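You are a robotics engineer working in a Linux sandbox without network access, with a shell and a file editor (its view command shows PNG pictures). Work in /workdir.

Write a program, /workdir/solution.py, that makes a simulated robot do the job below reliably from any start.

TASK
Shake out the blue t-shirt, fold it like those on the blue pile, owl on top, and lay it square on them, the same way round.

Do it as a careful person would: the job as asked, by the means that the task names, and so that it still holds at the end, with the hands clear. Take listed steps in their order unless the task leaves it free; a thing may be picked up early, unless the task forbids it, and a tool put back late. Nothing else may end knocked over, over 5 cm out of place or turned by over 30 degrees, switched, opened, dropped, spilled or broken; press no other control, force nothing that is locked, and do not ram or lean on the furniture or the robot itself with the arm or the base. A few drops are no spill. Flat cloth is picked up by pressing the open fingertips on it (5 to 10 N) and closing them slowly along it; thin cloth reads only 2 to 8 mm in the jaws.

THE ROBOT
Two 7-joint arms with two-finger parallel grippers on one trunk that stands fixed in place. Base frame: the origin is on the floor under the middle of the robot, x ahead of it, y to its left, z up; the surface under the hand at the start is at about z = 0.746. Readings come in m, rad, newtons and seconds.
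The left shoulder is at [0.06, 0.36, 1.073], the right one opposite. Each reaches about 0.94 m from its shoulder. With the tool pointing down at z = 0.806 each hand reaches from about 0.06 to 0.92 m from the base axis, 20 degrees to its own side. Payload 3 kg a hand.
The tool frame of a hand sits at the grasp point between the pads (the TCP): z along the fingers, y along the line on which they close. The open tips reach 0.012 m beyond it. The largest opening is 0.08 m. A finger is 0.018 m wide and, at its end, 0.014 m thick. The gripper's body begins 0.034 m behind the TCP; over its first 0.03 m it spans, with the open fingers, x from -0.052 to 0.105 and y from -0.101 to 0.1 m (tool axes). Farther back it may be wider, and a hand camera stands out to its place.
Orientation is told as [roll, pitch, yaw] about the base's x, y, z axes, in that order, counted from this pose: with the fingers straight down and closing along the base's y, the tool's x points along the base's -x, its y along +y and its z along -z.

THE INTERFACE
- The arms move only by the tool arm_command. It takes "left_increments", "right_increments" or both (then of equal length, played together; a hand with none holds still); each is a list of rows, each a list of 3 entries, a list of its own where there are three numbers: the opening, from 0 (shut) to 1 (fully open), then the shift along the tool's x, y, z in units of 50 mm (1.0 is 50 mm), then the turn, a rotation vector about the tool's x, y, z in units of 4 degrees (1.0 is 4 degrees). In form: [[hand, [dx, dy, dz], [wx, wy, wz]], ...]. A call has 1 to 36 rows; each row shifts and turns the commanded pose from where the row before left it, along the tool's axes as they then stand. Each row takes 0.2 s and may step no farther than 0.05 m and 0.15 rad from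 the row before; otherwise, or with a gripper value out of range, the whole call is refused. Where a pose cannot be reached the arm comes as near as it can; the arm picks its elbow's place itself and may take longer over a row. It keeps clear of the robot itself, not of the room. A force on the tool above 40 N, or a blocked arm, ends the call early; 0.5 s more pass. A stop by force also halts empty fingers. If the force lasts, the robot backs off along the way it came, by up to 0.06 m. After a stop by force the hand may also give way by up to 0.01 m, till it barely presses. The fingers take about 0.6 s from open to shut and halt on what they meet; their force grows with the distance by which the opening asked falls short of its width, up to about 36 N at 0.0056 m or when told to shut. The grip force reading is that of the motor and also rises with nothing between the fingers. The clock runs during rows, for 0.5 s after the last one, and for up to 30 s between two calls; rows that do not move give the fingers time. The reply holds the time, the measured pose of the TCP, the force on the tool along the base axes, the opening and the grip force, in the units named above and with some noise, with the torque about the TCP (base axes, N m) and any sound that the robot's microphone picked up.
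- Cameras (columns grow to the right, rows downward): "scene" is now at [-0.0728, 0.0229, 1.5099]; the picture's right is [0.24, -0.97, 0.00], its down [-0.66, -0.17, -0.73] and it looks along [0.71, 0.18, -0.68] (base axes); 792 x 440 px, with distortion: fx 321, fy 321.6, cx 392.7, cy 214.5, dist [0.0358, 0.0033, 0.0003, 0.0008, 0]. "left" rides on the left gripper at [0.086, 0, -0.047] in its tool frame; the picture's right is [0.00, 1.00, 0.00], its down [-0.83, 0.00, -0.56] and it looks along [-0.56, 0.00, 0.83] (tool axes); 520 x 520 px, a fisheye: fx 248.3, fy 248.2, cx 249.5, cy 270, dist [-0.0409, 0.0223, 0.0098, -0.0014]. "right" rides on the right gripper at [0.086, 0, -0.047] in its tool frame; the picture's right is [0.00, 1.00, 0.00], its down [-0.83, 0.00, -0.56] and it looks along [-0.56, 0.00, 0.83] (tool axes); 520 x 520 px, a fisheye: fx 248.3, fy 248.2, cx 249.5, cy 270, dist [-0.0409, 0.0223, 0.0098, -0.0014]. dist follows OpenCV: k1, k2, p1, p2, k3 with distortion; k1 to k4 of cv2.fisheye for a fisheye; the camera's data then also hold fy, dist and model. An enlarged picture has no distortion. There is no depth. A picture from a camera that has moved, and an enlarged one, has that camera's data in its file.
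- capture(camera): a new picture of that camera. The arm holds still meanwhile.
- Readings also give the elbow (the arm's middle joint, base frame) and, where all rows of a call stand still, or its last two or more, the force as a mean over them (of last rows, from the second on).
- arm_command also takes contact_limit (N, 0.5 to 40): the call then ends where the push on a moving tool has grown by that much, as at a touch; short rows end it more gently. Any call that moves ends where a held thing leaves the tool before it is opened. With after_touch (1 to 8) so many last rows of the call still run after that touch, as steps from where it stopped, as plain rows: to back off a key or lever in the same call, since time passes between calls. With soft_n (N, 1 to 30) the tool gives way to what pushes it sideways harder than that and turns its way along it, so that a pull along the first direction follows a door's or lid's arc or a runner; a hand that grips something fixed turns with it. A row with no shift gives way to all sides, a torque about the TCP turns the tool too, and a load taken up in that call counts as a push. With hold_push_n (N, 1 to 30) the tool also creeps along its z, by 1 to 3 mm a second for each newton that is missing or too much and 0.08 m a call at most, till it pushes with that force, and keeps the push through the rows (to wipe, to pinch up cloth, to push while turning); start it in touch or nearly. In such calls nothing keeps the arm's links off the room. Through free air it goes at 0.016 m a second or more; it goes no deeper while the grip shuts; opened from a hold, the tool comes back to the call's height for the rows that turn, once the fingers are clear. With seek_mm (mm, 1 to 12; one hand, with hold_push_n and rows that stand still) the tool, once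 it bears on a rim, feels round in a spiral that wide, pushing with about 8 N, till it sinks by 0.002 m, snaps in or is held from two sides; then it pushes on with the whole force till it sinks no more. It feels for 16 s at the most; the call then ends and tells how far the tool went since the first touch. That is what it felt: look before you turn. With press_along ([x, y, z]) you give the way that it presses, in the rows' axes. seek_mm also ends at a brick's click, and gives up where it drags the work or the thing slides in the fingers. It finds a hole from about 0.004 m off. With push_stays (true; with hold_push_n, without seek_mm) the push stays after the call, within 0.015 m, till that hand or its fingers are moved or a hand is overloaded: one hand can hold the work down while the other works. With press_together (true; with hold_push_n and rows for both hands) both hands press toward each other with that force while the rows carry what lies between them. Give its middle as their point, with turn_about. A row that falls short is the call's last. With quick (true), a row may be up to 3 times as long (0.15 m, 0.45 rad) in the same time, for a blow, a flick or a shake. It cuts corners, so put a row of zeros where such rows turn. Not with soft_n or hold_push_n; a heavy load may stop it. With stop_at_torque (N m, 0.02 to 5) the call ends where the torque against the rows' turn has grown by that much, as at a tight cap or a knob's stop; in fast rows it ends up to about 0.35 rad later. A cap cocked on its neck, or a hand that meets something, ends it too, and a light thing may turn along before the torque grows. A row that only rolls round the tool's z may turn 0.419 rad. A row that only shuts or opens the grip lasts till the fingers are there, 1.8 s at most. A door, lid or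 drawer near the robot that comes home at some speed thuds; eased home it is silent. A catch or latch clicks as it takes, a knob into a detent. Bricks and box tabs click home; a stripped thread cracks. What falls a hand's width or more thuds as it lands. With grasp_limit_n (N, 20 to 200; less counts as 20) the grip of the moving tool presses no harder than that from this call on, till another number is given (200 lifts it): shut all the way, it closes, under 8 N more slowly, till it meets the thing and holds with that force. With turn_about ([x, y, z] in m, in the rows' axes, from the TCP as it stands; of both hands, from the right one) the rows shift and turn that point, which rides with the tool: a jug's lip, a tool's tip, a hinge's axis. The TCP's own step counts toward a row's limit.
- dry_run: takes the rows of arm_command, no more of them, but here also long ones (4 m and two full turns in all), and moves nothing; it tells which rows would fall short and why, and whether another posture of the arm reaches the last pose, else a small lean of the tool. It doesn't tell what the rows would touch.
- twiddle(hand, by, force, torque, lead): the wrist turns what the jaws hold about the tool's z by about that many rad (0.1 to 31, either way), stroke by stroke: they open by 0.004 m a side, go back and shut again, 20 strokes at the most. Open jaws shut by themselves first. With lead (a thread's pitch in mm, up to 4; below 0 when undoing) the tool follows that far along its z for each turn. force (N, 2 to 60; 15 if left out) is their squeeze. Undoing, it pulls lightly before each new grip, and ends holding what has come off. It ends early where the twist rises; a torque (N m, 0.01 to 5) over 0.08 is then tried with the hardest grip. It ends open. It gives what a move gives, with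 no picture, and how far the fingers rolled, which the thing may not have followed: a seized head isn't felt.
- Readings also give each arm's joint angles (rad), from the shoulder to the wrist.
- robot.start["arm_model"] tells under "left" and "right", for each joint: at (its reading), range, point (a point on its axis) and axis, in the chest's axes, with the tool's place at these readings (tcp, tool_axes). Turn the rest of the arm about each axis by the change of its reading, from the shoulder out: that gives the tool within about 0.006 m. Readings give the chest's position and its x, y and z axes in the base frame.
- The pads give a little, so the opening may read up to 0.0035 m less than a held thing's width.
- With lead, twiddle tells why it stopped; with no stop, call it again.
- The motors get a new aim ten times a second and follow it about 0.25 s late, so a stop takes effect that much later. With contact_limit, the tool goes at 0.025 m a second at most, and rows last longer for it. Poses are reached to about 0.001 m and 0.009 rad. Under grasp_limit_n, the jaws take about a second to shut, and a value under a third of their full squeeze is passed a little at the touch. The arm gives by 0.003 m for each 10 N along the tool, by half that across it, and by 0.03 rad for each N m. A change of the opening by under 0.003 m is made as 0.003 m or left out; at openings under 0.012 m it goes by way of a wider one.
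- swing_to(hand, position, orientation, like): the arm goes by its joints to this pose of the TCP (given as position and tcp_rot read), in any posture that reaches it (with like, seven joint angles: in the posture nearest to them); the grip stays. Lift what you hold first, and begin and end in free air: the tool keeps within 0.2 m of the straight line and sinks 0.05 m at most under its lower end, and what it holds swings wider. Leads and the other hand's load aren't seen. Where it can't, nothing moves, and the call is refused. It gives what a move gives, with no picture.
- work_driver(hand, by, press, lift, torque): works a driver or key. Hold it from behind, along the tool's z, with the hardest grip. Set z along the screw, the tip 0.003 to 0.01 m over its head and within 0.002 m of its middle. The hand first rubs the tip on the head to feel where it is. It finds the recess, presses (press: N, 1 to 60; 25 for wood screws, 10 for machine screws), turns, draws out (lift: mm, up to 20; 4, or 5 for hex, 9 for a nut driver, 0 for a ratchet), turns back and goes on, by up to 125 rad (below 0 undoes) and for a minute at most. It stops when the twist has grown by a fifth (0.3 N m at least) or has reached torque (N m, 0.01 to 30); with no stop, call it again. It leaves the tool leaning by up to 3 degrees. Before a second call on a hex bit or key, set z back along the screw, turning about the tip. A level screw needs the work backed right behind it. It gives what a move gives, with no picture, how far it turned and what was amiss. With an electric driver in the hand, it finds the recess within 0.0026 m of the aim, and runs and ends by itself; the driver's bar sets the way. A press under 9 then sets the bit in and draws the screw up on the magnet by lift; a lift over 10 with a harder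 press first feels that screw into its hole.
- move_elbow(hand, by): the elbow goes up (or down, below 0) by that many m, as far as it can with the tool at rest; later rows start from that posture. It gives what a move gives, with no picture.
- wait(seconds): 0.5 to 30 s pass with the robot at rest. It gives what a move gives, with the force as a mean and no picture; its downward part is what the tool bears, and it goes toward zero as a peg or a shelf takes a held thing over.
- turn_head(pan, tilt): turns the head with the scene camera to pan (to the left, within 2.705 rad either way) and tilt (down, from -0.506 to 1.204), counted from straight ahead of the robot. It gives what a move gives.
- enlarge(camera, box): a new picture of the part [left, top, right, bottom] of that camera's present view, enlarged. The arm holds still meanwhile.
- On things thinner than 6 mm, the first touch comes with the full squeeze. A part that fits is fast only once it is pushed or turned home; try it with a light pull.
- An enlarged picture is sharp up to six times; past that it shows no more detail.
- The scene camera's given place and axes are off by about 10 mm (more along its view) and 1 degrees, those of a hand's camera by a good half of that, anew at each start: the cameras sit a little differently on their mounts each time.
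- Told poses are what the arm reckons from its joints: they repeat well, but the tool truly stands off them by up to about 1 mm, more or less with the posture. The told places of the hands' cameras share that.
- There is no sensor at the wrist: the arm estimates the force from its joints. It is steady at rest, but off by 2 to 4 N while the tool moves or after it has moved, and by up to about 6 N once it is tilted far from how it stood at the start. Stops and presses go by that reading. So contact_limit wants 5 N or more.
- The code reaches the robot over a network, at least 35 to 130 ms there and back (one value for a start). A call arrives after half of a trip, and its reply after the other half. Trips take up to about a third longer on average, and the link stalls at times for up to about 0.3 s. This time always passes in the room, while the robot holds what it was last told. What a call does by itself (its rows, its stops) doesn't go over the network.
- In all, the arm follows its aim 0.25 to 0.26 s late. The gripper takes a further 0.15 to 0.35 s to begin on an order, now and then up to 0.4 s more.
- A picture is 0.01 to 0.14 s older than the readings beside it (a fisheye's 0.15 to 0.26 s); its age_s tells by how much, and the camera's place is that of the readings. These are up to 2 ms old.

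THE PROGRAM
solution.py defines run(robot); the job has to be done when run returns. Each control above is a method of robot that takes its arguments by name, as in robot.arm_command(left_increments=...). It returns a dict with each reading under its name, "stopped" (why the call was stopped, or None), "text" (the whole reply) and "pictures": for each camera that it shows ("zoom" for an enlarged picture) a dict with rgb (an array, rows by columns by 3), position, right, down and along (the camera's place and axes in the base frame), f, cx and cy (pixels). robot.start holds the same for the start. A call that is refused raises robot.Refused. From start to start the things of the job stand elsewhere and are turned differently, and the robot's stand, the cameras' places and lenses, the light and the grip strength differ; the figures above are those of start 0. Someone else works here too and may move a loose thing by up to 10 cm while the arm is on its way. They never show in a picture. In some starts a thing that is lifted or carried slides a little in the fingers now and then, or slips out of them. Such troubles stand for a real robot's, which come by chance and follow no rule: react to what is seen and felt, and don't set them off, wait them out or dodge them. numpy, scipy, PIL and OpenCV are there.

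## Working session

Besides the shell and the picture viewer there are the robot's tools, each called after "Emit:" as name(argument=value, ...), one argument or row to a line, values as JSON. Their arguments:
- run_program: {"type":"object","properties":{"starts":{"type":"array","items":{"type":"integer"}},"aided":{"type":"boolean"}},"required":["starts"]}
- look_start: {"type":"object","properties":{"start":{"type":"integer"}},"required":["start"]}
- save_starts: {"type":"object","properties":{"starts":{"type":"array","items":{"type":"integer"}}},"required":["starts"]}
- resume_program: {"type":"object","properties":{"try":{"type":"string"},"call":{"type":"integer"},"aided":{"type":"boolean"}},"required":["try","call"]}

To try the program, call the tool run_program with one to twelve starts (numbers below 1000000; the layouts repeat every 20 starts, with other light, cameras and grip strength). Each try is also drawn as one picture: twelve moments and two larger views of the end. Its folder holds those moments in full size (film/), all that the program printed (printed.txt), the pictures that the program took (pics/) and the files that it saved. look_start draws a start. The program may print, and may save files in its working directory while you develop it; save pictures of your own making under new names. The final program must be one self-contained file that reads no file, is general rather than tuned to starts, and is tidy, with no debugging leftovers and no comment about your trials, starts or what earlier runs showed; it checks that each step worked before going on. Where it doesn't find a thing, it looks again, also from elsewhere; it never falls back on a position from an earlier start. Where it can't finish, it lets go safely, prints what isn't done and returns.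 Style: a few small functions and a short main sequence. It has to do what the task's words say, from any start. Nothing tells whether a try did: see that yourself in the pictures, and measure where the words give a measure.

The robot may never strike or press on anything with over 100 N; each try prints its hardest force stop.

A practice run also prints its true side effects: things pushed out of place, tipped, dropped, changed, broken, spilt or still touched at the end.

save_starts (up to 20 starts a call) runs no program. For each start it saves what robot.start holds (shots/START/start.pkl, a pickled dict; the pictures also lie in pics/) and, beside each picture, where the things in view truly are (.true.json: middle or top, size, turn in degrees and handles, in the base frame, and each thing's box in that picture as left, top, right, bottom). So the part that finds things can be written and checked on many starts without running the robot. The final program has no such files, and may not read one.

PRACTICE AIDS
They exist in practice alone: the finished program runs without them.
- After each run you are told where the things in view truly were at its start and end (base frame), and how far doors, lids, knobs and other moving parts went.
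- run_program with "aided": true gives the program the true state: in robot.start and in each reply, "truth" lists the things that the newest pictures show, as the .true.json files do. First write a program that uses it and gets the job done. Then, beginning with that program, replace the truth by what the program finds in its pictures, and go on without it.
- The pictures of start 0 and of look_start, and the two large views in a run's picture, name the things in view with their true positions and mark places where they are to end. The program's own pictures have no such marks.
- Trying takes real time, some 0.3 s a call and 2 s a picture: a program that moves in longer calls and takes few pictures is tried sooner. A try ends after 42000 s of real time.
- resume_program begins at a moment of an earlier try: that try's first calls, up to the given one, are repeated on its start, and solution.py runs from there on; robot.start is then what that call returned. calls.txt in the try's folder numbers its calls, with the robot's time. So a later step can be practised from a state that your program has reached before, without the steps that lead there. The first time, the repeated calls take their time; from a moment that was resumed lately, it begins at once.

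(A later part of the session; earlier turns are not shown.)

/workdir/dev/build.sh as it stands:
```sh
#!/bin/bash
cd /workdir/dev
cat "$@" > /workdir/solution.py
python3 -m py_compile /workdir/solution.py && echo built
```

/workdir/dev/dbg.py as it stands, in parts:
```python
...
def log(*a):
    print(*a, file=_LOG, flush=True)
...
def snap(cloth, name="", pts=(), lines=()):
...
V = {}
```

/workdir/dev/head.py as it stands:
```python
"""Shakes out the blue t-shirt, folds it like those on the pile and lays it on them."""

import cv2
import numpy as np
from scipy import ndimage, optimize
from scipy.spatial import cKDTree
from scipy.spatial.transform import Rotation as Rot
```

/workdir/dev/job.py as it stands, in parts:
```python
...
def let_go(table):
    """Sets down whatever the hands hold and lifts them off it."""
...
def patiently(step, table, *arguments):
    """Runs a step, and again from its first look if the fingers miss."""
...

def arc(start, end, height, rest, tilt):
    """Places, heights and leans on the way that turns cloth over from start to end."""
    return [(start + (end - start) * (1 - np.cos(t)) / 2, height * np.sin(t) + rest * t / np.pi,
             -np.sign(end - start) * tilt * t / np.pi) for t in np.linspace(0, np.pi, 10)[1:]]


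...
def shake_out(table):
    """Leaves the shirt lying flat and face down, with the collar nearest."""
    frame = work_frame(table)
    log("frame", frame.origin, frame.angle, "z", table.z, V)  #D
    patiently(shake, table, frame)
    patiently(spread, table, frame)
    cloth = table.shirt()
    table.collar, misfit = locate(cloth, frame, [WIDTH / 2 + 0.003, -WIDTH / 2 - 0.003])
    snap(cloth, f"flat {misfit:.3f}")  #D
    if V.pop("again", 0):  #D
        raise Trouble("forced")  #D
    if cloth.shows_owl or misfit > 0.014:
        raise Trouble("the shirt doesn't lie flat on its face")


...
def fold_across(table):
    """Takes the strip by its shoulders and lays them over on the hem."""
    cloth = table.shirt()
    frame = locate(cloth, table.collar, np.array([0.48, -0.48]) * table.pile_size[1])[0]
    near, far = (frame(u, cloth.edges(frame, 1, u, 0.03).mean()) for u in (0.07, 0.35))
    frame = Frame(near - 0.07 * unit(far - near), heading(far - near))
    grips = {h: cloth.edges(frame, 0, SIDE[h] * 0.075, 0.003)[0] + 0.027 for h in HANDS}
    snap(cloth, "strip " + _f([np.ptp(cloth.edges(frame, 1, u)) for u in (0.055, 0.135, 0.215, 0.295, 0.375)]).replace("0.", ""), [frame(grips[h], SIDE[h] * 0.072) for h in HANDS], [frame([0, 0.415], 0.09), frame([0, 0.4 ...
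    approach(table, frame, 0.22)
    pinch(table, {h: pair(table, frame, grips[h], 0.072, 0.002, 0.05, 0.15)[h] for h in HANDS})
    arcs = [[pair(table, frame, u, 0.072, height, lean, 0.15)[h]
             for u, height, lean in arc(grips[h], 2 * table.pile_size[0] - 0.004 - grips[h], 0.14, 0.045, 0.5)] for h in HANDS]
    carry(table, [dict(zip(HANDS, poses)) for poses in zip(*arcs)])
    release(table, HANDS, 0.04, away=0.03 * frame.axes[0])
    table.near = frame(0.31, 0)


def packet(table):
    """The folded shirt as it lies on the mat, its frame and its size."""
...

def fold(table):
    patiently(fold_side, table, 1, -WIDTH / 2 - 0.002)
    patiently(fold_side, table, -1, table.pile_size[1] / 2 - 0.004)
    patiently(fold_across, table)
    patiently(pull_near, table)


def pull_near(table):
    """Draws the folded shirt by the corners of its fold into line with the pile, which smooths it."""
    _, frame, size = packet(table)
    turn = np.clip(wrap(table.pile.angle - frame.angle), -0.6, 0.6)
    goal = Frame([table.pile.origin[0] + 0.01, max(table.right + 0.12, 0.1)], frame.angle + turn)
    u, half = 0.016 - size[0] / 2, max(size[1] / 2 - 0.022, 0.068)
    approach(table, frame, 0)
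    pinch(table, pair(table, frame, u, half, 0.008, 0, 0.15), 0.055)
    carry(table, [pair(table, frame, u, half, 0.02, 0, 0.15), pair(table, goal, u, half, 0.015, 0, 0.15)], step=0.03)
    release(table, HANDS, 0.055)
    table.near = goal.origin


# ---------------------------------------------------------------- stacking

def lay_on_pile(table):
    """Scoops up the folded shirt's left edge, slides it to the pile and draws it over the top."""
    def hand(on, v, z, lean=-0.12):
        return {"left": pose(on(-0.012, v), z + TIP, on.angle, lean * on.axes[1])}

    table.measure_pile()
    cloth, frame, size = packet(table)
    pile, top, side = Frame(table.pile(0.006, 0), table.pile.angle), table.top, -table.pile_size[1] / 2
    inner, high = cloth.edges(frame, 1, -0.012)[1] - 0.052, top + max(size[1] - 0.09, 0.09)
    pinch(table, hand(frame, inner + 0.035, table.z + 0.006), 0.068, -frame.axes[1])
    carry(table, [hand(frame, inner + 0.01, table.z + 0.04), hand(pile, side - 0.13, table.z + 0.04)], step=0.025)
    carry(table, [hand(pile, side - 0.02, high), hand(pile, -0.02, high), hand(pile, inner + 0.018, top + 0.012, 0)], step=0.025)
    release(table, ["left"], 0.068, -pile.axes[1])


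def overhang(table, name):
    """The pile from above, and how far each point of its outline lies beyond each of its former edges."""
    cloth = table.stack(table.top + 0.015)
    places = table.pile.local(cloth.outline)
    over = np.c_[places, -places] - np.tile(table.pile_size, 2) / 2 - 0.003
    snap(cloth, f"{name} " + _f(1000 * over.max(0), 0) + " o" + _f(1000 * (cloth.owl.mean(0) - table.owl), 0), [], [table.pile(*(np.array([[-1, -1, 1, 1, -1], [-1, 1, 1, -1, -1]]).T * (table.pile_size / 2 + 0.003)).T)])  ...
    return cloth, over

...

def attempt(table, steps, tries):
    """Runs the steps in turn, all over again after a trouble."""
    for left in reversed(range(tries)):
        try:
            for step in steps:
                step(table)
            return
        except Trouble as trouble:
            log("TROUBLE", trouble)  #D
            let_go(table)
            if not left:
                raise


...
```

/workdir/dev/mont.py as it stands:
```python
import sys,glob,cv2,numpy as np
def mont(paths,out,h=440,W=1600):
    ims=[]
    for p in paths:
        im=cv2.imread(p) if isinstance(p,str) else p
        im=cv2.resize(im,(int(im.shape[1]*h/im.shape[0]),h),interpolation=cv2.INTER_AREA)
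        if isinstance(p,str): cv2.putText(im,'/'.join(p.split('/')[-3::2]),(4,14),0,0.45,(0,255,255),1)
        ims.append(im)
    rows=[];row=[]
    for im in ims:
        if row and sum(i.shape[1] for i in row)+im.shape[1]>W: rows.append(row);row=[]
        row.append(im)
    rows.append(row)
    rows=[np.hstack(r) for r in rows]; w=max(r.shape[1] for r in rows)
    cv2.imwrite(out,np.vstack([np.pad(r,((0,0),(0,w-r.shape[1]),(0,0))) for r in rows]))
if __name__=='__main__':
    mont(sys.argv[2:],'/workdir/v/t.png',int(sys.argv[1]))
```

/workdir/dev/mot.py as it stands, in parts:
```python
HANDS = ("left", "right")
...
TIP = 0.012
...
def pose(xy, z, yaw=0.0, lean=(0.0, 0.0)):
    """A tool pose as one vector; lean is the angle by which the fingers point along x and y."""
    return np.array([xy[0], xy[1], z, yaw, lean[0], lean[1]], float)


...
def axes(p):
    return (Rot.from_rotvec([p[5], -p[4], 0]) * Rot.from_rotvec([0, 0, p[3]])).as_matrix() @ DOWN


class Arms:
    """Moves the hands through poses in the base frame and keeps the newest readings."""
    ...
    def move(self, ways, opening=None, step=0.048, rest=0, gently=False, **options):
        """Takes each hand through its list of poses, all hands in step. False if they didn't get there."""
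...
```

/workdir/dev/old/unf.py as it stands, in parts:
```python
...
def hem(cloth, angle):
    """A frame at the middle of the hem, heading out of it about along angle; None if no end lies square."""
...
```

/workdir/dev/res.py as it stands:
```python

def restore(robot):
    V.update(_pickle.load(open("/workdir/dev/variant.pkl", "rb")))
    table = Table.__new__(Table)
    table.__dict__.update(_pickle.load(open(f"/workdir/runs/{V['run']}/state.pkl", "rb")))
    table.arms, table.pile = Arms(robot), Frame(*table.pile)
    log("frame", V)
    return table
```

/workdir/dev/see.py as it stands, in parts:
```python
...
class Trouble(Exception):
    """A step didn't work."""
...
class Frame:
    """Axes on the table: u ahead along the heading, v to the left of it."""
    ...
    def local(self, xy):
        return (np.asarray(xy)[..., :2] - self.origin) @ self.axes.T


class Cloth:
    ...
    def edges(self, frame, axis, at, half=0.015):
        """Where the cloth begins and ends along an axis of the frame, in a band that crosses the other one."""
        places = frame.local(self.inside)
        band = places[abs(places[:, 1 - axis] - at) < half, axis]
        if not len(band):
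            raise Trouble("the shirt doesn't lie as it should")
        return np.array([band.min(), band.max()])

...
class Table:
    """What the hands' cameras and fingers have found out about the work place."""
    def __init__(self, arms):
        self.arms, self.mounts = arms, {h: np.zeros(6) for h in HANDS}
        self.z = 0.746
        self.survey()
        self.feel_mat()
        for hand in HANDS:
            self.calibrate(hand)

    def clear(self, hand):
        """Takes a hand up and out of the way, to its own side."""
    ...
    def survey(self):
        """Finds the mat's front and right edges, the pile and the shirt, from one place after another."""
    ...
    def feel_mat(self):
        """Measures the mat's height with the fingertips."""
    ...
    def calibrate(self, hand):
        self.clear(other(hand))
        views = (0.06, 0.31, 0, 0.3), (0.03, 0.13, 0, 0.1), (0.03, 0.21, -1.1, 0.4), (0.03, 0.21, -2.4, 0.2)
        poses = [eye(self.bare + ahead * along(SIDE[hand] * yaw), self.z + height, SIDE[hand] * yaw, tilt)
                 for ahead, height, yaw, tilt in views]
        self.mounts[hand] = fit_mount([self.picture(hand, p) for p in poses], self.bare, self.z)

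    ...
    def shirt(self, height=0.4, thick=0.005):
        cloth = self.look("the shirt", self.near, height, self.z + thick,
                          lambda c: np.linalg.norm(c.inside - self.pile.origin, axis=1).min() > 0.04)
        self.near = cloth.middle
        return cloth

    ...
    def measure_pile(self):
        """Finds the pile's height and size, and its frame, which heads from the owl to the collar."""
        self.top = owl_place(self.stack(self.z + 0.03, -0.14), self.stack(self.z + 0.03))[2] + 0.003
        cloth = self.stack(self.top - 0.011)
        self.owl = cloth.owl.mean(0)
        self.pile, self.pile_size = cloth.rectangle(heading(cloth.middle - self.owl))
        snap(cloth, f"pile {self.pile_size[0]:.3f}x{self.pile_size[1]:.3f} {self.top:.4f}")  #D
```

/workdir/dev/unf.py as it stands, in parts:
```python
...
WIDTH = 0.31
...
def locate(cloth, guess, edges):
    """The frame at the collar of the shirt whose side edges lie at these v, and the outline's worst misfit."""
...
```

View /workdir/v/t.png

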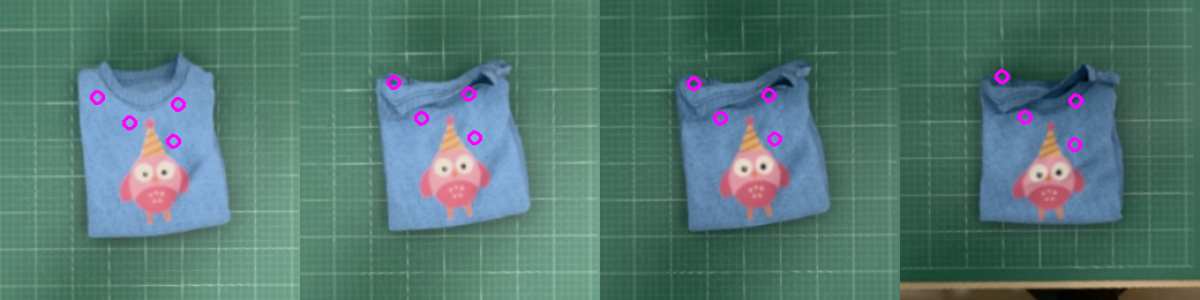

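```bash
cd /workdir/dev; sed -n 1,12p ../runs/038_start109/calls.txt | head -0; cat ../runs/038_start109/calls.txt | tail -7; cat > x43.py <<'E'

def run(robot):
    table = restore(robot)
    arms = table.arms
    table.near = np.array([0.68, 0.1])
    cloth, frame, size = packet(table)
    def reach(cloth, frame):
        f = Frame(cloth.owl.mean(0), frame.angle)
        return [round(cloth.edges(f, 0, v, 0.01)[1], 3) for v in (-0.05, 0, 0.05)]
    print(reach(cloth, frame))
    way = (-0.01, 0.1), (-0.01, V["z"]), (size[0] / 2 + 0.02, V["z"]), (size[0] / 2 + 0.02, 0.1)
    poses = [{"left": pose(frame(u, 0), table.z + TIP + z, frame.angle, V["lean"] * frame.axes[0])} for u, z in way]
    arms.move({"left": [poses[0]["left"]]}, 0.06)
    arms.move({"left": [p["left"] for p in poses[1:]]}, step=0.025)
    cloth, frame, size = packet(table)
    print(reach(cloth, frame))
E
./build.sh head.py mot.py vis.py see.py unf.py dbg.py job.py res.py x43.py; python3 setv.py 'run="035_start109",z=0.04,lean=0.3'
```

```text
103 226.9 s arm_command
104 230.4 s arm_command
105 231.8 s arm_command
106 233.2 s arm_command
107 236.8 s arm_command
108 240.6 s arm_command
109 240.7 s capture
built
{'run': '035_start109', 'z': 0.04, 'lean': 0.3, 'name': 'z0.04 lean0.3'}
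```

Emit:
resume_program(
  try="038_start109",
  call=109,
  aided=true,
)

```text
start 109: the program ran to its end; ended at 249 s after 6 calls; force stops 0; side effects: none; picture: runs/043_start109/film.png
truly, at the start (base frame, m): blue t-shirt middle [0.676, 0.074, 0.774], its own corners (two of the hem, then the upper outer ends) [[0.597, 0.077, 0.743], [0.67, 0.078, 0.743], [0.715, -0.029, 0.743], [0.629, 0.156, 0.743]], the middle of its top edge [0.757, 0.043, 0.747], 20% lying open; purple album page middle [0.524, -0.255, 0.756], turned -90.0 degrees; blue album page middle [0.612, -0.255, 0.756], turned -90.0 degrees; yellow album page middle [0.7, -0.255, 0.756], turned -90.0 degrees; spacer strip middle [0.662, -0.35, 0.755], turned -90.0 degrees; spacer strip middle [0.662, -0.4, 0.755], turned -90.0 degrees; album back cover middle [0.552, -0.45, 0.767], turned -90.0 degrees; spacer strip middle [0.662, -0.45, 0.755], turned -90.0 degrees
truly, at the end (base frame, m): blue t-shirt middle [0.687, 0.105, 0.756], its own corners (two of the hem, then the upper outer ends) [[0.768, 0.178, 0.749], [0.752, 0.081, 0.756], [0.722, 0.143, 0.754], [0.697, 0.073, 0.765]], the middle of its top edge [0.798, 0.12, 0.748], 27% lying open; purple album page middle [0.524, -0.255, 0.756], turned -90.0 degrees; album back cover middle [0.552, -0.45, 0.767], turned -90.0 degrees; blue album page middle [0.612, -0.255, 0.756], turned -90.0 degrees; spacer strip middle [0.662, -0.35, 0.755], turned -90.0 degrees; spacer strip middle [0.662, -0.4, 0.755], turned -90.0 degrees; spacer strip middle [0.662, -0.45, 0.755], turned -90.0 degrees; yellow album page middle [0.7, -0.255, 0.756], turned -90.0 degrees
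[np.float64(0.146), np.float64(0.131), np.float64(0.146)]
[np.float64(0.172), np.float64(0.157), np.float64(0.172)]
```

```bash
cd /workdir/dev && python3 - <<'E'
import glob,cv2
from mont import mont
mont([cv2.imread(f)[50:310,50:310] for f in sorted(glob.glob('../runs/043_*/snap*.png'))],'/workdir/v/t.png',300,1640)
E
```

```text
(no output)
```

View /workdir/v/t.png

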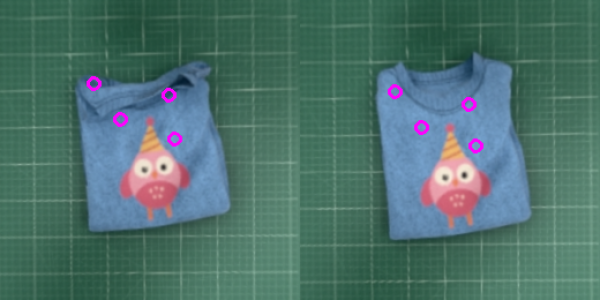

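```bash
cd /workdir/dev; python3 - <<'E'
s=open('job.py').read()
def rep(a,b):
    global s
    assert s.count(a)==1,a
    s=s.replace(a,b)
rep('''def arc(start, end, height, rest, tilt):
    """Places, heights and leans on the way that turns cloth over from start to end."""
    return [(start + (end - start) * (1 - np.cos(t)) / 2, height * np.sin(t) + rest * t / np.pi,
''','''def arc(start, end, height, rest, tilt, roundness=1.0):
    """Places, heights and leans on the way that turns cloth over from start to end."""
    return [(start + (end - start) * (1 - np.cos(t)) / 2, height * np.sin(t) ** roundness + rest * t / np.pi,
''')
rep('''    patiently(shake, table, frame)
    patiently(spread, table, frame)
    cloth = table.shirt()
    table.collar, misfit = locate(cloth, frame, [WIDTH / 2 + 0.003, -WIDTH / 2 - 0.003])
    snap(cloth, f"flat {misfit:.3f}")  #D
    if V.pop("again", 0):  #D
        raise Trouble("forced")  #D
    if cloth.shows_owl or misfit > 0.014:
        raise Trouble("the shirt doesn't lie flat on its face")
''','''    for allowed in (0.012, 0.013, 0.016, 0.025):
        patiently(shake, table, frame)
        patiently(spread, table, frame)
        cloth = table.shirt()
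        table.collar, misfit = locate(cloth, frame, [WIDTH / 2 + 0.003, -WIDTH / 2 - 0.003])
        snap(cloth, f"flat {misfit:.3f}")  #D
        if misfit < allowed and not cloth.shows_owl:
            return
    raise Trouble("the shirt doesn't lie flat on its face")
''')
rep('''"""Takes the strip by its shoulders and lays them over on the hem."""''','''"""Rolls the strip's shoulders over on its hem, low enough for the sleeves to stay inside."""''')
rep("0.14, 0.045, 0.5)]","0.06, 0.068, 0.5, 0.6)]")
rep('''def fold(table):
    patiently(fold_side, table, 1, -WIDTH / 2 - 0.002)
    patiently(fold_side, table, -1, table.pile_size[1] / 2 - 0.004)
    patiently(fold_across, table)
    patiently(pull_near, table)


''','')
rep('''    table.near = goal.origin

''','''    table.near = goal.origin


def open_collar(table):
    """Brushes the collar open if it lies turned back, which leaves the shirt short above the owl."""
    wanted = table.pile_size[0] / 2 - table.pile.local(table.owl)[0]
    for allowed in (0.014, 0.02, 0.028):
        cloth, frame, size = packet(table)
        owl = Frame(cloth.owl.mean(0), frame.angle)
        log("COLLAR", wanted, [cloth.edges(owl, 0, v, 0.01)[1] for v in (-0.05, 0.05)])  #D
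        if np.mean([cloth.edges(owl, 0, v, 0.01)[1] for v in (-0.05, 0.05)]) > wanted - allowed:
            return
        way = (-0.01, 0.1), (-0.01, 0.04), (size[0] / 2 + 0.02, 0.04), (size[0] / 2 + 0.02, 0.1)
        poses = [pose(frame(u, 0), table.z + TIP + z, frame.angle, 0.3 * frame.axes[0]) for u, z in way]
        table.arms.move({"left": poses}, 0.06, step=0.025)
    raise Trouble("the collar doesn't show")


def fold(table):
    """Folds the sides in and the shoulders over, so that the owl comes to lie on top."""
    patiently(fold_side, table, 1, -WIDTH / 2 - 0.002)
    patiently(fold_side, table, -1, table.pile_size[1] / 2 - 0.004)
    patiently(fold_across, table)
    patiently(pull_near, table)
    open_collar(table)

''')
i=s.index('def attempt(table, steps, tries):')
s=s[:i]+'''JOB = (("finding the shirt and the pile", [Table.explore], 2),
       ("shaking out and folding the shirt", [shake_out, fold], 3),
       ("laying the shirt on the pile", [lay_on_pile], 4),
       ("squaring the shirt up", [square_up], 1))


def attempt(table, steps, tries):
    """Runs the steps in turn, all over again after a trouble; gives the last trouble if it never works."""
    for _ in range(tries):
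        try:
            for step in steps:
                step(table)
            return None
        except (Trouble, table.arms.robot.Refused) as error:
            log("TROUBLE", error)  #D
            trouble = error
            let_go(table)
    return trouble


def run(robot):
    table = Table(Arms(robot))
    for done, (_, steps, tries) in enumerate(JOB):
        trouble = attempt(table, steps, tries)
        if trouble:
            print(f"Not done: {', '.join(name for name, _, _ in JOB[done:])} ({trouble}).")
            break
        _pickle.dump({k: (v.origin, v.angle) if isinstance(v, Frame) else v for k, v in table.__dict__.items() if k != "arms"}, open("state.pkl", "wb"))  #D
    for hand in HANDS:
        table.clear(hand)
'''
open('job.py','w').write(s)
s=open('see.py').read()
rep('''        self.z = 0.746
        self.survey()
        self.feel_mat()
        for hand in HANDS:
            self.calibrate(hand)
''','''        self.z, self.right = 0.746, 0.0

    def explore(self):
        self.survey()
        self.feel_mat()
        for hand in HANDS:
            self.calibrate(hand)
        self.measure_pile()
''')
open('see.py','w').write(s)
E
./build.sh head.py mot.py vis.py see.py unf.py dbg.py job.py
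```

```text
built
```

Emit:
run_program(
  starts=[120,121,122,123,124,125,126,127,129,134,136,137],
  aided=true,
)

```text
start 120: the program ran to its end; ended at 371 s after 163 calls; force stops 0; side effects: none; picture: runs/044_start120/film.png
truly, at the start (base frame, m): blue t-shirt middle [0.692, 0.244, 0.774], its own corners (two of the hem, then the upper outer ends) [[0.616, 0.222, 0.743], [0.684, 0.246, 0.743], [0.762, 0.159, 0.743], [0.621, 0.307, 0.743]], the middle of its top edge [0.779, 0.241, 0.747], 20% lying open; purple album page middle [0.524, -0.055, 0.756], turned -90.0 degrees; blue album page middle [0.612, -0.055, 0.756], turned -90.0 degrees; album back cover middle [0.552, -0.25, 0.767], turned -90.0 degrees; spacer strip middle [0.662, -0.15, 0.755], turned -90.0 degrees; spacer strip middle [0.662, -0.2, 0.755], turned -90.0 degrees; yellow album page middle [0.7, -0.055, 0.756], turned -90.0 degrees
truly, at the end (base frame, m): blue t-shirt middle [0.409, 0.88, 0.794], its own corners (two of the hem, then the upper outer ends) [[0.482, 0.948, 0.791], [0.452, 0.804, 0.788], [0.461, 0.915, 0.795], [0.433, 0.839, 0.795]], the middle of its top edge [0.51, 0.881, 0.792], 30% lying open; folded blue t-shirt middle [0.418, 0.876, 0.773], turned -89.0 degrees; folded blue t-shirt middle [0.428, 0.88, 0.752], turned -92.0 degrees; album back cover middle [0.552, -0.25, 0.767], turned -90.0 degrees; yellow napkin middle [0.662, 0.834, 0.766], its own corners [[0.687, 0.93, 0.768], [0.654, 0.829, 0.742], [0.716, 0.734, 0.742], [0.728, 0.9, 0.742]], 29% lying open; spacer strip middle [0.662, -0.25, 0.755], turned -90.0 degrees; spacer strip middle [0.662, -0.2, 0.755], turned -90.0 degrees; purple album page middle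 [0.524, -0.055, 0.756], turned -90.0 degrees; spacer strip middle [0.662, -0.15, 0.755], turned -90.0 degrees

start 121: the program ran to its end; ended at 353 s after 169 calls; force stops 2, the hardest at 53 N; side effects: none; picture: runs/044_start121/film.png
truly, at the start (base frame, m): blue t-shirt middle [0.709, 0.25, 0.774], its own corners (two of the hem, then the upper outer ends) [[0.633, 0.228, 0.743], [0.702, 0.252, 0.743], [0.779, 0.164, 0.743], [0.639, 0.313, 0.743]], the middle of its top edge [0.796, 0.246, 0.747], 20% lying open; purple album page middle [0.524, -0.055, 0.756], turned -90.0 degrees; blue album page middle [0.612, -0.055, 0.756], turned -90.0 degrees; album back cover middle [0.552, -0.25, 0.767], turned -90.0 degrees; spacer strip middle [0.662, -0.15, 0.755], turned -90.0 degrees; yellow album page middle [0.7, -0.055, 0.756], turned -90.0 degrees; spacer strip middle [0.662, -0.2, 0.755], turned -90.0 degrees
truly, at the end (base frame, m): blue t-shirt middle [0.414, 0.872, 0.796], its own corners (two of the hem, then the upper outer ends) [[0.488, 0.923, 0.79], [0.446, 0.842, 0.789], [0.47, 0.873, 0.797], [0.45, 0.919, 0.793]], the middle of its top edge [0.526, 0.876, 0.785], 29% lying open; folded blue t-shirt middle [0.418, 0.876, 0.773], turned -89.0 degrees; folded blue t-shirt middle [0.429, 0.879, 0.752], turned -92.0 degrees; album back cover middle [0.552, -0.25, 0.767], turned -90.0 degrees; yellow napkin middle [0.662, 0.833, 0.766], its own corners [[0.688, 0.93, 0.768], [0.655, 0.828, 0.742], [0.716, 0.734, 0.742], [0.728, 0.899, 0.742]], 29% lying open; spacer strip middle [0.662, -0.25, 0.755], turned -90.0 degrees; spacer strip middle [0.662, -0.2, 0.755], turned -90.0 degrees; purple album page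 middle [0.524, -0.055, 0.756], turned -90.0 degrees; spacer strip middle [0.662, -0.15, 0.755], turned -90.0 degrees

start 122: the program ran to its end; ended at 359 s after 169 calls; force stops 0; side effects: none; picture: runs/044_start122/film.png
truly, at the start (base frame, m): blue t-shirt middle [0.707, 0.176, 0.774], its own corners (two of the hem, then the upper outer ends) [[0.632, 0.15, 0.743], [0.7, 0.178, 0.743], [0.782, 0.095, 0.743], [0.633, 0.235, 0.743]], the middle of its top edge [0.794, 0.177, 0.747], 21% lying open; purple album page middle [0.524, -0.155, 0.756], turned -90.0 degrees; blue album page middle [0.612, -0.155, 0.756], turned -90.0 degrees; yellow album page middle [0.7, -0.155, 0.756], turned -90.0 degrees; spacer strip middle [0.662, -0.25, 0.755], turned -90.0 degrees; spacer strip middle [0.662, -0.3, 0.755], turned -90.0 degrees; album back cover middle [0.552, -0.35, 0.767], turned -90.0 degrees; spacer strip middle [0.662, -0.35, 0.755], turned -90.0 degrees
truly, at the end (base frame, m): blue t-shirt middle [0.412, 0.782, 0.795], its own corners (two of the hem, then the upper outer ends) [[0.49, 0.831, 0.798], [0.445, 0.79, 0.789], [0.457, 0.835, 0.794], [0.425, 0.793, 0.797]], the middle of its top edge [0.53, 0.793, 0.784], 29% lying open; folded blue t-shirt middle [0.418, 0.774, 0.773], turned -89.0 degrees; folded blue t-shirt middle [0.428, 0.777, 0.752], turned -91.0 degrees; album back cover middle [0.552, -0.35, 0.767], turned -90.0 degrees; purple album page middle [0.524, -0.155, 0.756], turned -90.0 degrees; yellow napkin middle [0.662, 0.734, 0.766], its own corners [[0.687, 0.83, 0.768], [0.654, 0.729, 0.742], [0.716, 0.634, 0.742], [0.728, 0.8, 0.742]], 29% lying open; spacer strip middle [0.662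, -0.35, 0.755], turned -90.0 degrees; spacer strip middle [0.662, -0.3, 0.755], turned -90.0 degrees; spacer strip middle [0.662, -0.25, 0.755], turned -90.0 degrees; blue album page middle [0.612, -0.155, 0.756], turned -90.0 degrees; yellow album page middle [0.7, -0.155, 0.756], turned -90.0 degrees

start 123: the program ran to its end; ended at 345 s after 152 calls; force stops 0; side effects: none; picture: runs/044_start123/film.png
truly, at the start (base frame, m): blue t-shirt middle [0.691, -0.021, 0.774], its own corners (two of the hem, then the upper outer ends) [[0.613, -0.038, 0.743], [0.683, -0.019, 0.743], [0.754, -0.112, 0.743], [0.625, 0.047, 0.743]], the middle of its top edge [0.777, -0.031, 0.747], 20% lying open; purple album page middle [0.574, -0.305, 0.756], turned -90.0 degrees; blue album page middle [0.662, -0.305, 0.756], turned -90.0 degrees; yellow album page middle [0.75, -0.305, 0.756], turned -90.0 degrees; spacer strip middle [0.712, -0.4, 0.755], turned -90.0 degrees; album back cover middle [0.602, -0.5, 0.767], turned -90.0 degrees; spacer strip middle [0.712, -0.45, 0.755], turned -90.0 degrees
truly, at the end (base frame, m): blue t-shirt middle [0.46, 0.625, 0.795], its own corners (two of the hem, then the upper outer ends) [[0.523, 0.681, 0.793], [0.527, 0.597, 0.794], [0.522, 0.636, 0.796], [0.499, 0.594, 0.801]], the middle of its top edge [0.57, 0.627, 0.785], 28% lying open; folded blue t-shirt middle [0.469, 0.624, 0.773], turned -90.0 degrees; folded blue t-shirt middle [0.479, 0.627, 0.752], turned -92.0 degrees; purple album page middle [0.574, -0.305, 0.756], turned -90.0 degrees; album back cover middle [0.602, -0.5, 0.767], turned -90.0 degrees; blue album page middle [0.662, -0.305, 0.756], turned -90.0 degrees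; yellow napkin middle [0.712, 0.583, 0.766], its own corners [[0.738, 0.68, 0.768], [0.705, 0.578, 0.742], [0.766, 0.484, 0.742], [0.778, 0.649, 0.742]], 29% lying open; spacer strip middle [0.712, -0.4, 0.755], turned -90.0 degrees; spacer strip middle [0.712, -0.45, 0.755], turned -90.0 degrees; spacer strip middle [0.712, -0.5, 0.755], turned -90.0 degrees; yellow album page middle [0.75, -0.305, 0.756], turned -90.0 degrees

start 124: the program ran to its end; ended at 400 s after 178 calls; force stops 0; side effects: none; picture: runs/044_start124/film.png
truly, at the start (base frame, m): blue t-shirt middle [0.684, 0.168, 0.774], its own corners (two of the hem, then the upper outer ends) [[0.612, 0.134, 0.743], [0.677, 0.169, 0.743], [0.767, 0.095, 0.743], [0.605, 0.219, 0.743]], the middle of its top edge [0.77, 0.178, 0.747], 20% lying open; purple album page middle [0.524, -0.155, 0.756], turned -90.0 degrees; blue album page middle [0.612, -0.155, 0.756], turned -90.0 degrees; yellow album page middle [0.7, -0.155, 0.756], turned -90.0 degrees; spacer strip middle [0.662, -0.25, 0.755], turned -90.0 degrees; spacer strip middle [0.662, -0.3, 0.755], turned -90.0 degrees; album back cover middle [0.552, -0.35, 0.767], turned -90.0 degrees; spacer strip middle [0.662, -0.35, 0.755], turned -90.0 degrees
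truly, at the end (base frame, m): blue t-shirt middle [0.41, 0.771, 0.796], its own corners (two of the hem, then the upper outer ends) [[0.486, 0.829, 0.788], [0.466, 0.735, 0.802], [0.406, 0.704, 0.802], [0.436, 0.771, 0.793]], the middle of its top edge [0.52, 0.769, 0.785], 29% lying open; folded blue t-shirt middle [0.419, 0.771, 0.773], turned -89.0 degrees; folded blue t-shirt middle [0.429, 0.775, 0.752], turned -91.0 degrees; yellow napkin middle [0.662, 0.734, 0.766], its own corners [[0.687, 0.83, 0.768], [0.654, 0.729, 0.742], [0.716, 0.634, 0.742], [0.728, 0.8, 0.742]], 29% lying open; album back cover middle [0.552, -0.35, 0.767], turned -90.0 degrees; purple album page middle [0.524, -0.155, 0.756], turned -90.0 degrees
Not done: squaring the shirt up (the shirt doesn't lie square on the pile).

start 125: the program ran to its end; ended at 346 s after 157 calls; force stops 0; side effects: none; picture: runs/044_start125/film.png
truly, at the start (base frame, m): blue t-shirt middle [0.683, 0.06, 0.774], its own corners (two of the hem, then the upper outer ends) [[0.604, 0.054, 0.743], [0.676, 0.064, 0.743], [0.735, -0.037, 0.743], [0.626, 0.136, 0.743]], the middle of its top edge [0.767, 0.04, 0.747], 21% lying open; purple album page middle [0.524, -0.255, 0.756], turned -90.0 degrees; blue album page middle [0.612, -0.255, 0.756], turned -90.0 degrees; yellow album page middle [0.7, -0.255, 0.756], turned -90.0 degrees; spacer strip middle [0.662, -0.35, 0.755], turned -90.0 degrees; spacer strip middle [0.662, -0.4, 0.755], turned -90.0 degrees; album back cover middle [0.552, -0.45, 0.767], turned -90.0 degrees; spacer strip middle [0.662, -0.45, 0.755], turned -90.0 degrees; yellow napkin middle [0.662, 0.633, 0.766], its own corners [[0.688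, 0.73, 0.768], [0.655, 0.628, 0.742], [0.716, 0.534, 0.742], [0.728, 0.699, 0.742]], 29% lying open
truly, at the end (base frame, m): blue t-shirt middle [0.409, 0.682, 0.794], its own corners (two of the hem, then the upper outer ends) [[0.486, 0.739, 0.787], [0.466, 0.626, 0.795], [0.479, 0.714, 0.791], [0.44, 0.625, 0.805]], the middle of its top edge [0.525, 0.694, 0.785], 30% lying open; folded blue t-shirt middle [0.419, 0.675, 0.773], turned -90.0 degrees; folded blue t-shirt middle [0.429, 0.678, 0.752], turned -93.0 degrees; purple album page middle [0.524, -0.255, 0.756], turned -90.0 degrees; album back cover middle [0.552, -0.45, 0.767], turned -90.0 degrees; blue album page middle [0.612, -0.255, 0.756], turned -90.0 degrees; yellow napkin middle [0.662, 0.633, 0.766], its own corners [[0.688, 0.73, 0.768], [0.655, 0.628, 0.742], [0.716, 0.534, 0.742], [0.728, 0.699, 0.742]], 29% lying open; spacer strip middle [0.662, -0.35, 0.755], turned -90.0 degrees; spacer strip middle [0.662, -0.4, 0.755], turned -90.0 degrees; spacer strip middle [0.662, -0.45, 0.755], turned -90.0 degrees; yellow album page middle [0.7, -0.255, 0.756], turned -90.0 degrees

start 126: the program ran to its end; ended at 369 s after 161 calls; force stops 0; side effects: none; picture: runs/044_start126/film.png
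truly, at the start (base frame, m): blue t-shirt middle [0.728, 0.149, 0.774], its own corners (two of the hem, then the upper outer ends) [[0.649, 0.153, 0.743], [0.722, 0.154, 0.743], [0.767, 0.046, 0.743], [0.682, 0.232, 0.743]], the middle of its top edge [0.809, 0.118, 0.747], 21% lying open; blue album page middle [0.612, -0.155, 0.756], turned -90.0 degrees; purple album page middle [0.524, -0.155, 0.756], turned -90.0 degrees; spacer strip middle [0.662, -0.25, 0.755], turned -90.0 degrees; yellow album page middle [0.7, -0.155, 0.756], turned -90.0 degrees; spacer strip middle [0.662, -0.3, 0.755], turned -90.0 degrees; album back cover middle [0.552, -0.35, 0.767], turned -90.0 degrees; spacer strip middle [0.662, -0.35, 0.755], turned -90.0 degrees; album leaflet middle [0.913, -0.35, 0.873], turned -90.0 degrees
truly, at the end (base frame, m): blue t-shirt middle [0.41, 0.776, 0.796], its own corners (two of the hem, then the upper outer ends) [[0.497, 0.834, 0.789], [0.459, 0.732, 0.794], [0.436, 0.74, 0.794], [0.432, 0.786, 0.794]], the middle of its top edge [0.516, 0.767, 0.785], 28% lying open; folded blue t-shirt middle [0.419, 0.773, 0.773], turned -89.0 degrees; folded blue t-shirt middle [0.429, 0.777, 0.752], turned -92.0 degrees; album back cover middle [0.552, -0.35, 0.767], turned -90.0 degrees; purple album page middle [0.524, -0.155, 0.756], turned -90.0 degrees; yellow napkin middle [0.662, 0.734, 0.766], its own corners [[0.687, 0.83, 0.768], [0.654, 0.729, 0.742], [0.716, 0.634, 0.742], [0.728, 0.8, 0.742]], 29% lying open; spacer strip middle [0.662, -0.35, 0.755], turned -90.0 degrees; spacer strip middle [0.662, -0.3, 0.755], turned -90.0 degrees; spacer strip middle [0.662, -0.25, 0.755], turned -90.0 degrees; blue album page middle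 [0.612, -0.155, 0.756], turned -90.0 degrees; yellow album page middle [0.7, -0.155, 0.756], turned -90.0 degrees

start 127: the program ran to its end; ended at 386 s after 180 calls; force stops 0; side effects: none; picture: runs/044_start127/film.png
truly, at the start (base frame, m): blue t-shirt middle [0.676, 0.015, 0.774], its own corners (two of the hem, then the upper outer ends) [[0.597, 0.012, 0.743], [0.669, 0.019, 0.743], [0.724, -0.084, 0.743], [0.622, 0.093, 0.743]], the middle of its top edge [0.76, -0.009, 0.747], 20% lying open; blue album page middle [0.612, -0.305, 0.756], turned -90.0 degrees; purple album page middle [0.524, -0.305, 0.756], turned -90.0 degrees; spacer strip middle [0.662, -0.4, 0.755], turned -90.0 degrees; yellow album page middle [0.7, -0.305, 0.756], turned -90.0 degrees; spacer strip middle [0.662, -0.45, 0.755], turned -90.0 degrees; album back cover middle [0.552, -0.5, 0.767], turned -90.0 degrees; spacer strip middle [0.662, -0.5, 0.755], turned -90.0 degrees; album leaflet middle [0.913, -0.5, 0.873], turned -90.0 degrees
truly, at the end (base frame, m): blue t-shirt middle [0.409, 0.634, 0.795], its own corners (two of the hem, then the upper outer ends) [[0.487, 0.689, 0.788], [0.475, 0.586, 0.79], [0.427, 0.695, 0.801], [0.446, 0.598, 0.793]], the middle of its top edge [0.524, 0.626, 0.785], 28% lying open; folded blue t-shirt middle [0.418, 0.625, 0.773], turned -89.0 degrees; folded blue t-shirt middle [0.428, 0.629, 0.752], turned -92.0 degrees; purple album page middle [0.524, -0.305, 0.756], turned -90.0 degrees; album back cover middle [0.552, -0.5, 0.767], turned -90.0 degrees; blue album page middle [0.612, -0.305, 0.756], turned -90.0 degrees; yellow napkin middle [0.662, 0.583, 0.766], its own corners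 [[0.688, 0.68, 0.768], [0.655, 0.578, 0.742], [0.716, 0.484, 0.742], [0.728, 0.649, 0.742]], 29% lying open; spacer strip middle [0.662, -0.4, 0.755], turned -90.0 degrees; spacer strip middle [0.662, -0.45, 0.755], turned -90.0 degrees; spacer strip middle [0.662, -0.5, 0.755], turned -90.0 degrees; yellow album page middle [0.7, -0.305, 0.756], turned -90.0 degrees

start 129: the program ran to its end; ended at 332 s after 156 calls; force stops 0; side effects: none; picture: runs/044_start129/film.png
truly, at the start (base frame, m): blue t-shirt middle [0.676, 0.074, 0.774], its own corners (two of the hem, then the upper outer ends) [[0.597, 0.078, 0.743], [0.67, 0.079, 0.743], [0.715, -0.029, 0.743], [0.629, 0.156, 0.743]], the middle of its top edge [0.757, 0.043, 0.747], 20% lying open; purple album page middle [0.524, -0.255, 0.756], turned -90.0 degrees; blue album page middle [0.612, -0.255, 0.756], turned -90.0 degrees; spacer strip middle [0.662, -0.35, 0.755], turned -90.0 degrees; yellow album page middle [0.7, -0.255, 0.756], turned -90.0 degrees; album back cover middle [0.552, -0.45, 0.767], turned -90.0 degrees; spacer strip middle [0.662, -0.4, 0.755], turned -90.0 degrees; spacer strip middle [0.662, -0.45, 0.755], turned -90.0 degrees
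truly, at the end (base frame, m): blue t-shirt middle [0.409, 0.668, 0.797], its own corners (two of the hem, then the upper outer ends) [[0.476, 0.722, 0.79], [0.463, 0.66, 0.794], [0.433, 0.599, 0.796], [0.447, 0.63, 0.804]], the middle of its top edge [0.526, 0.674, 0.785], 28% lying open; folded blue t-shirt middle [0.419, 0.672, 0.773], turned -89.0 degrees; folded blue t-shirt middle [0.429, 0.676, 0.752], turned -92.0 degrees; purple album page middle [0.524, -0.255, 0.756], turned -90.0 degrees; album back cover middle [0.552, -0.45, 0.767], turned -90.0 degrees; blue album page middle [0.612, -0.255, 0.756], turned -90.0 degrees; yellow napkin middle [0.662, 0.634, 0.766], its own corners [[0.687, 0.73, 0.768], [0.654, 0.629, 0.742], [0.716, 0.534, 0.742], [0.728, 0.7, 0.742]], 29% lying open; spacer strip middle [0.662, -0.35, 0.755], turned -90.0 degrees; spacer strip middle [0.662, -0.4, 0.755], turned -90.0 degrees; spacer strip middle [0.662, -0.45, 0.755], turned -90.0 degrees; yellow album page middle [0.7, -0.255, 0.756], turned -90.0 degrees

start 134: the program ran to its end; ended at 360 s after 159 calls; force stops 0; side effects: none; picture: runs/044_start134/film.png
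truly, at the start (base frame, m): blue t-shirt middle [0.669, 0.001, 0.774], its own corners (two of the hem, then the upper outer ends) [[0.592, 0.022, 0.743], [0.664, 0.007, 0.743], [0.684, -0.108, 0.743], [0.642, 0.092, 0.743]], the middle of its top edge [0.741, -0.047, 0.747], 21% lying open; blue album page middle [0.612, -0.305, 0.756], turned -90.0 degrees; spacer strip middle [0.662, -0.4, 0.755], turned -90.0 degrees; purple album page middle [0.524, -0.305, 0.756], turned -90.0 degrees; yellow album page middle [0.7, -0.305, 0.756], turned -90.0 degrees; spacer strip middle [0.662, -0.45, 0.755], turned -90.0 degrees; spacer strip middle [0.662, -0.5, 0.755], turned -90.0 degrees; album back cover middle [0.552, -0.5, 0.767], turned -90.0 degrees; album leaflet middle [0.913, -0.5, 0.873], turned -90.0 degrees
truly, at the end (base frame, m): blue t-shirt middle [0.418, 0.615, 0.795], its own corners (two of the hem, then the upper outer ends) [[0.495, 0.654, 0.798], [0.477, 0.572, 0.798], [0.487, 0.591, 0.789], [0.442, 0.595, 0.798]], the middle of its top edge [0.523, 0.644, 0.785], 29% lying open; folded blue t-shirt middle [0.418, 0.623, 0.773], turned -89.0 degrees; folded blue t-shirt middle [0.429, 0.627, 0.752], turned -91.0 degrees; purple album page middle [0.524, -0.305, 0.756], turned -90.0 degrees; album back cover middle [0.552, -0.5, 0.767], turned -90.0 degrees; blue album page middle [0.612, -0.305, 0.756], turned -90.0 degrees; yellow napkin middle [0.662, 0.584, 0.766], its own corners [[0.687, 0.68, 0.768], [0.654, 0.579, 0.742], [0.716, 0.484, 0.742], [0.728, 0.65, 0.742]], 29% lying open; spacer strip middle [0.662, -0.4, 0.755], turned -90.0 degrees; spacer strip middle [0.662, -0.45, 0.755], turned -90.0 degrees; spacer strip middle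 [0.662, -0.5, 0.755], turned -90.0 degrees; yellow album page middle [0.7, -0.305, 0.756], turned -90.0 degrees

start 136: the program ran to its end; ended at 439 s after 195 calls; force stops 0; side effects: none; picture: runs/044_start136/film.png
truly, at the start (base frame, m): blue t-shirt middle [0.736, 0.172, 0.774], its own corners (two of the hem, then the upper outer ends) [[0.659, 0.193, 0.743], [0.731, 0.178, 0.743], [0.751, 0.063, 0.743], [0.709, 0.262, 0.743]], the middle of its top edge [0.808, 0.123, 0.747], 20% lying open; purple album page middle [0.524, -0.155, 0.756], turned -90.0 degrees; blue album page middle [0.612, -0.155, 0.756], turned -90.0 degrees; yellow album page middle [0.7, -0.155, 0.756], turned -90.0 degrees; spacer strip middle [0.662, -0.25, 0.755], turned -90.0 degrees; spacer strip middle [0.662, -0.3, 0.755], turned -90.0 degrees; album back cover middle [0.552, -0.35, 0.767], turned -90.0 degrees; spacer strip middle [0.662, -0.35, 0.755], turned -90.0 degrees
truly, at the end (base frame, m): blue t-shirt middle [0.414, 0.771, 0.797], its own corners (two of the hem, then the upper outer ends) [[0.43, 0.839, 0.799], [0.485, 0.753, 0.793], [0.428, 0.815, 0.798], [0.445, 0.785, 0.794]], the middle of its top edge [0.515, 0.782, 0.785], 25% lying open; folded blue t-shirt middle [0.419, 0.778, 0.773], turned -89.0 degrees; folded blue t-shirt middle [0.429, 0.781, 0.752], turned -92.0 degrees; album back cover middle [0.552, -0.35, 0.767], turned -90.0 degrees; purple album page middle [0.524, -0.155, 0.756], turned -90.0 degrees; yellow napkin middle [0.662, 0.733, 0.766], its own corners [[0.688, 0.83, 0.768], [0.655, 0.728, 0.742], [0.716, 0.634, 0.742], [0.728, 0.799, 0.742]], 29% lying open; spacer strip middle [0.662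, -0.35, 0.755], turned -90.0 degrees; spacer strip middle [0.662, -0.3, 0.755], turned -90.0 degrees; spacer strip middle [0.662, -0.25, 0.755], turned -90.0 degrees; blue album page middle [0.612, -0.155, 0.756], turned -90.0 degrees; yellow album page middle [0.7, -0.155, 0.756], turned -90.0 degrees

start 137: the program ran to its end; ended at 452 s after 194 calls; force stops 0; side effects: none; picture: runs/044_start137/film.png
truly, at the start (base frame, m): blue t-shirt middle [0.756, 0.151, 0.774], its own corners (two of the hem, then the upper outer ends) [[0.68, 0.175, 0.743], [0.751, 0.157, 0.743], [0.767, 0.041, 0.743], [0.732, 0.242, 0.743]], the middle of its top edge [0.826, 0.1, 0.747], 21% lying open; purple album page middle [0.574, -0.155, 0.756], turned -90.0 degrees; blue album page middle [0.662, -0.155, 0.756], turned -90.0 degrees; spacer strip middle [0.712, -0.25, 0.755], turned -90.0 degrees; yellow album page middle [0.75, -0.155, 0.756], turned -90.0 degrees; album back cover middle [0.602, -0.35, 0.767], turned -90.0 degrees; spacer strip middle [0.712, -0.3, 0.755], turned -90.0 degrees; spacer strip middle [0.712, -0.35, 0.755], turned -90.0 degrees
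truly, at the end (base frame, m): blue t-shirt middle [0.46, 0.766, 0.796], its own corners (two of the hem, then the upper outer ends) [[0.524, 0.809, 0.793], [0.523, 0.707, 0.79], [0.504, 0.778, 0.796], [0.48, 0.753, 0.803]], the middle of its top edge [0.575, 0.77, 0.788], 28% lying open; folded blue t-shirt middle [0.468, 0.777, 0.773], turned -89.0 degrees; folded blue t-shirt middle [0.478, 0.78, 0.752], turned -92.0 degrees; album back cover middle [0.602, -0.35, 0.767], turned -90.0 degrees; purple album page middle [0.574, -0.155, 0.756], turned -90.0 degrees; yellow napkin middle [0.712, 0.734, 0.766], its own corners [[0.737, 0.83, 0.768], [0.704, 0.729, 0.742], [0.766, 0.634, 0.742], [0.778, 0.8, 0.742]], 29% lying open; spacer strip middle [0.712, -0.35, 0.755], turned -90.0 degrees; spacer strip middle [0.712, -0.3, 0.755], turned -90.0 degrees; spacer strip middle [0.712, -0.25, 0.755], turned -90.0 degrees; blue album page middle [0.662, -0.155, 0.756], turned -90.0 degrees
```

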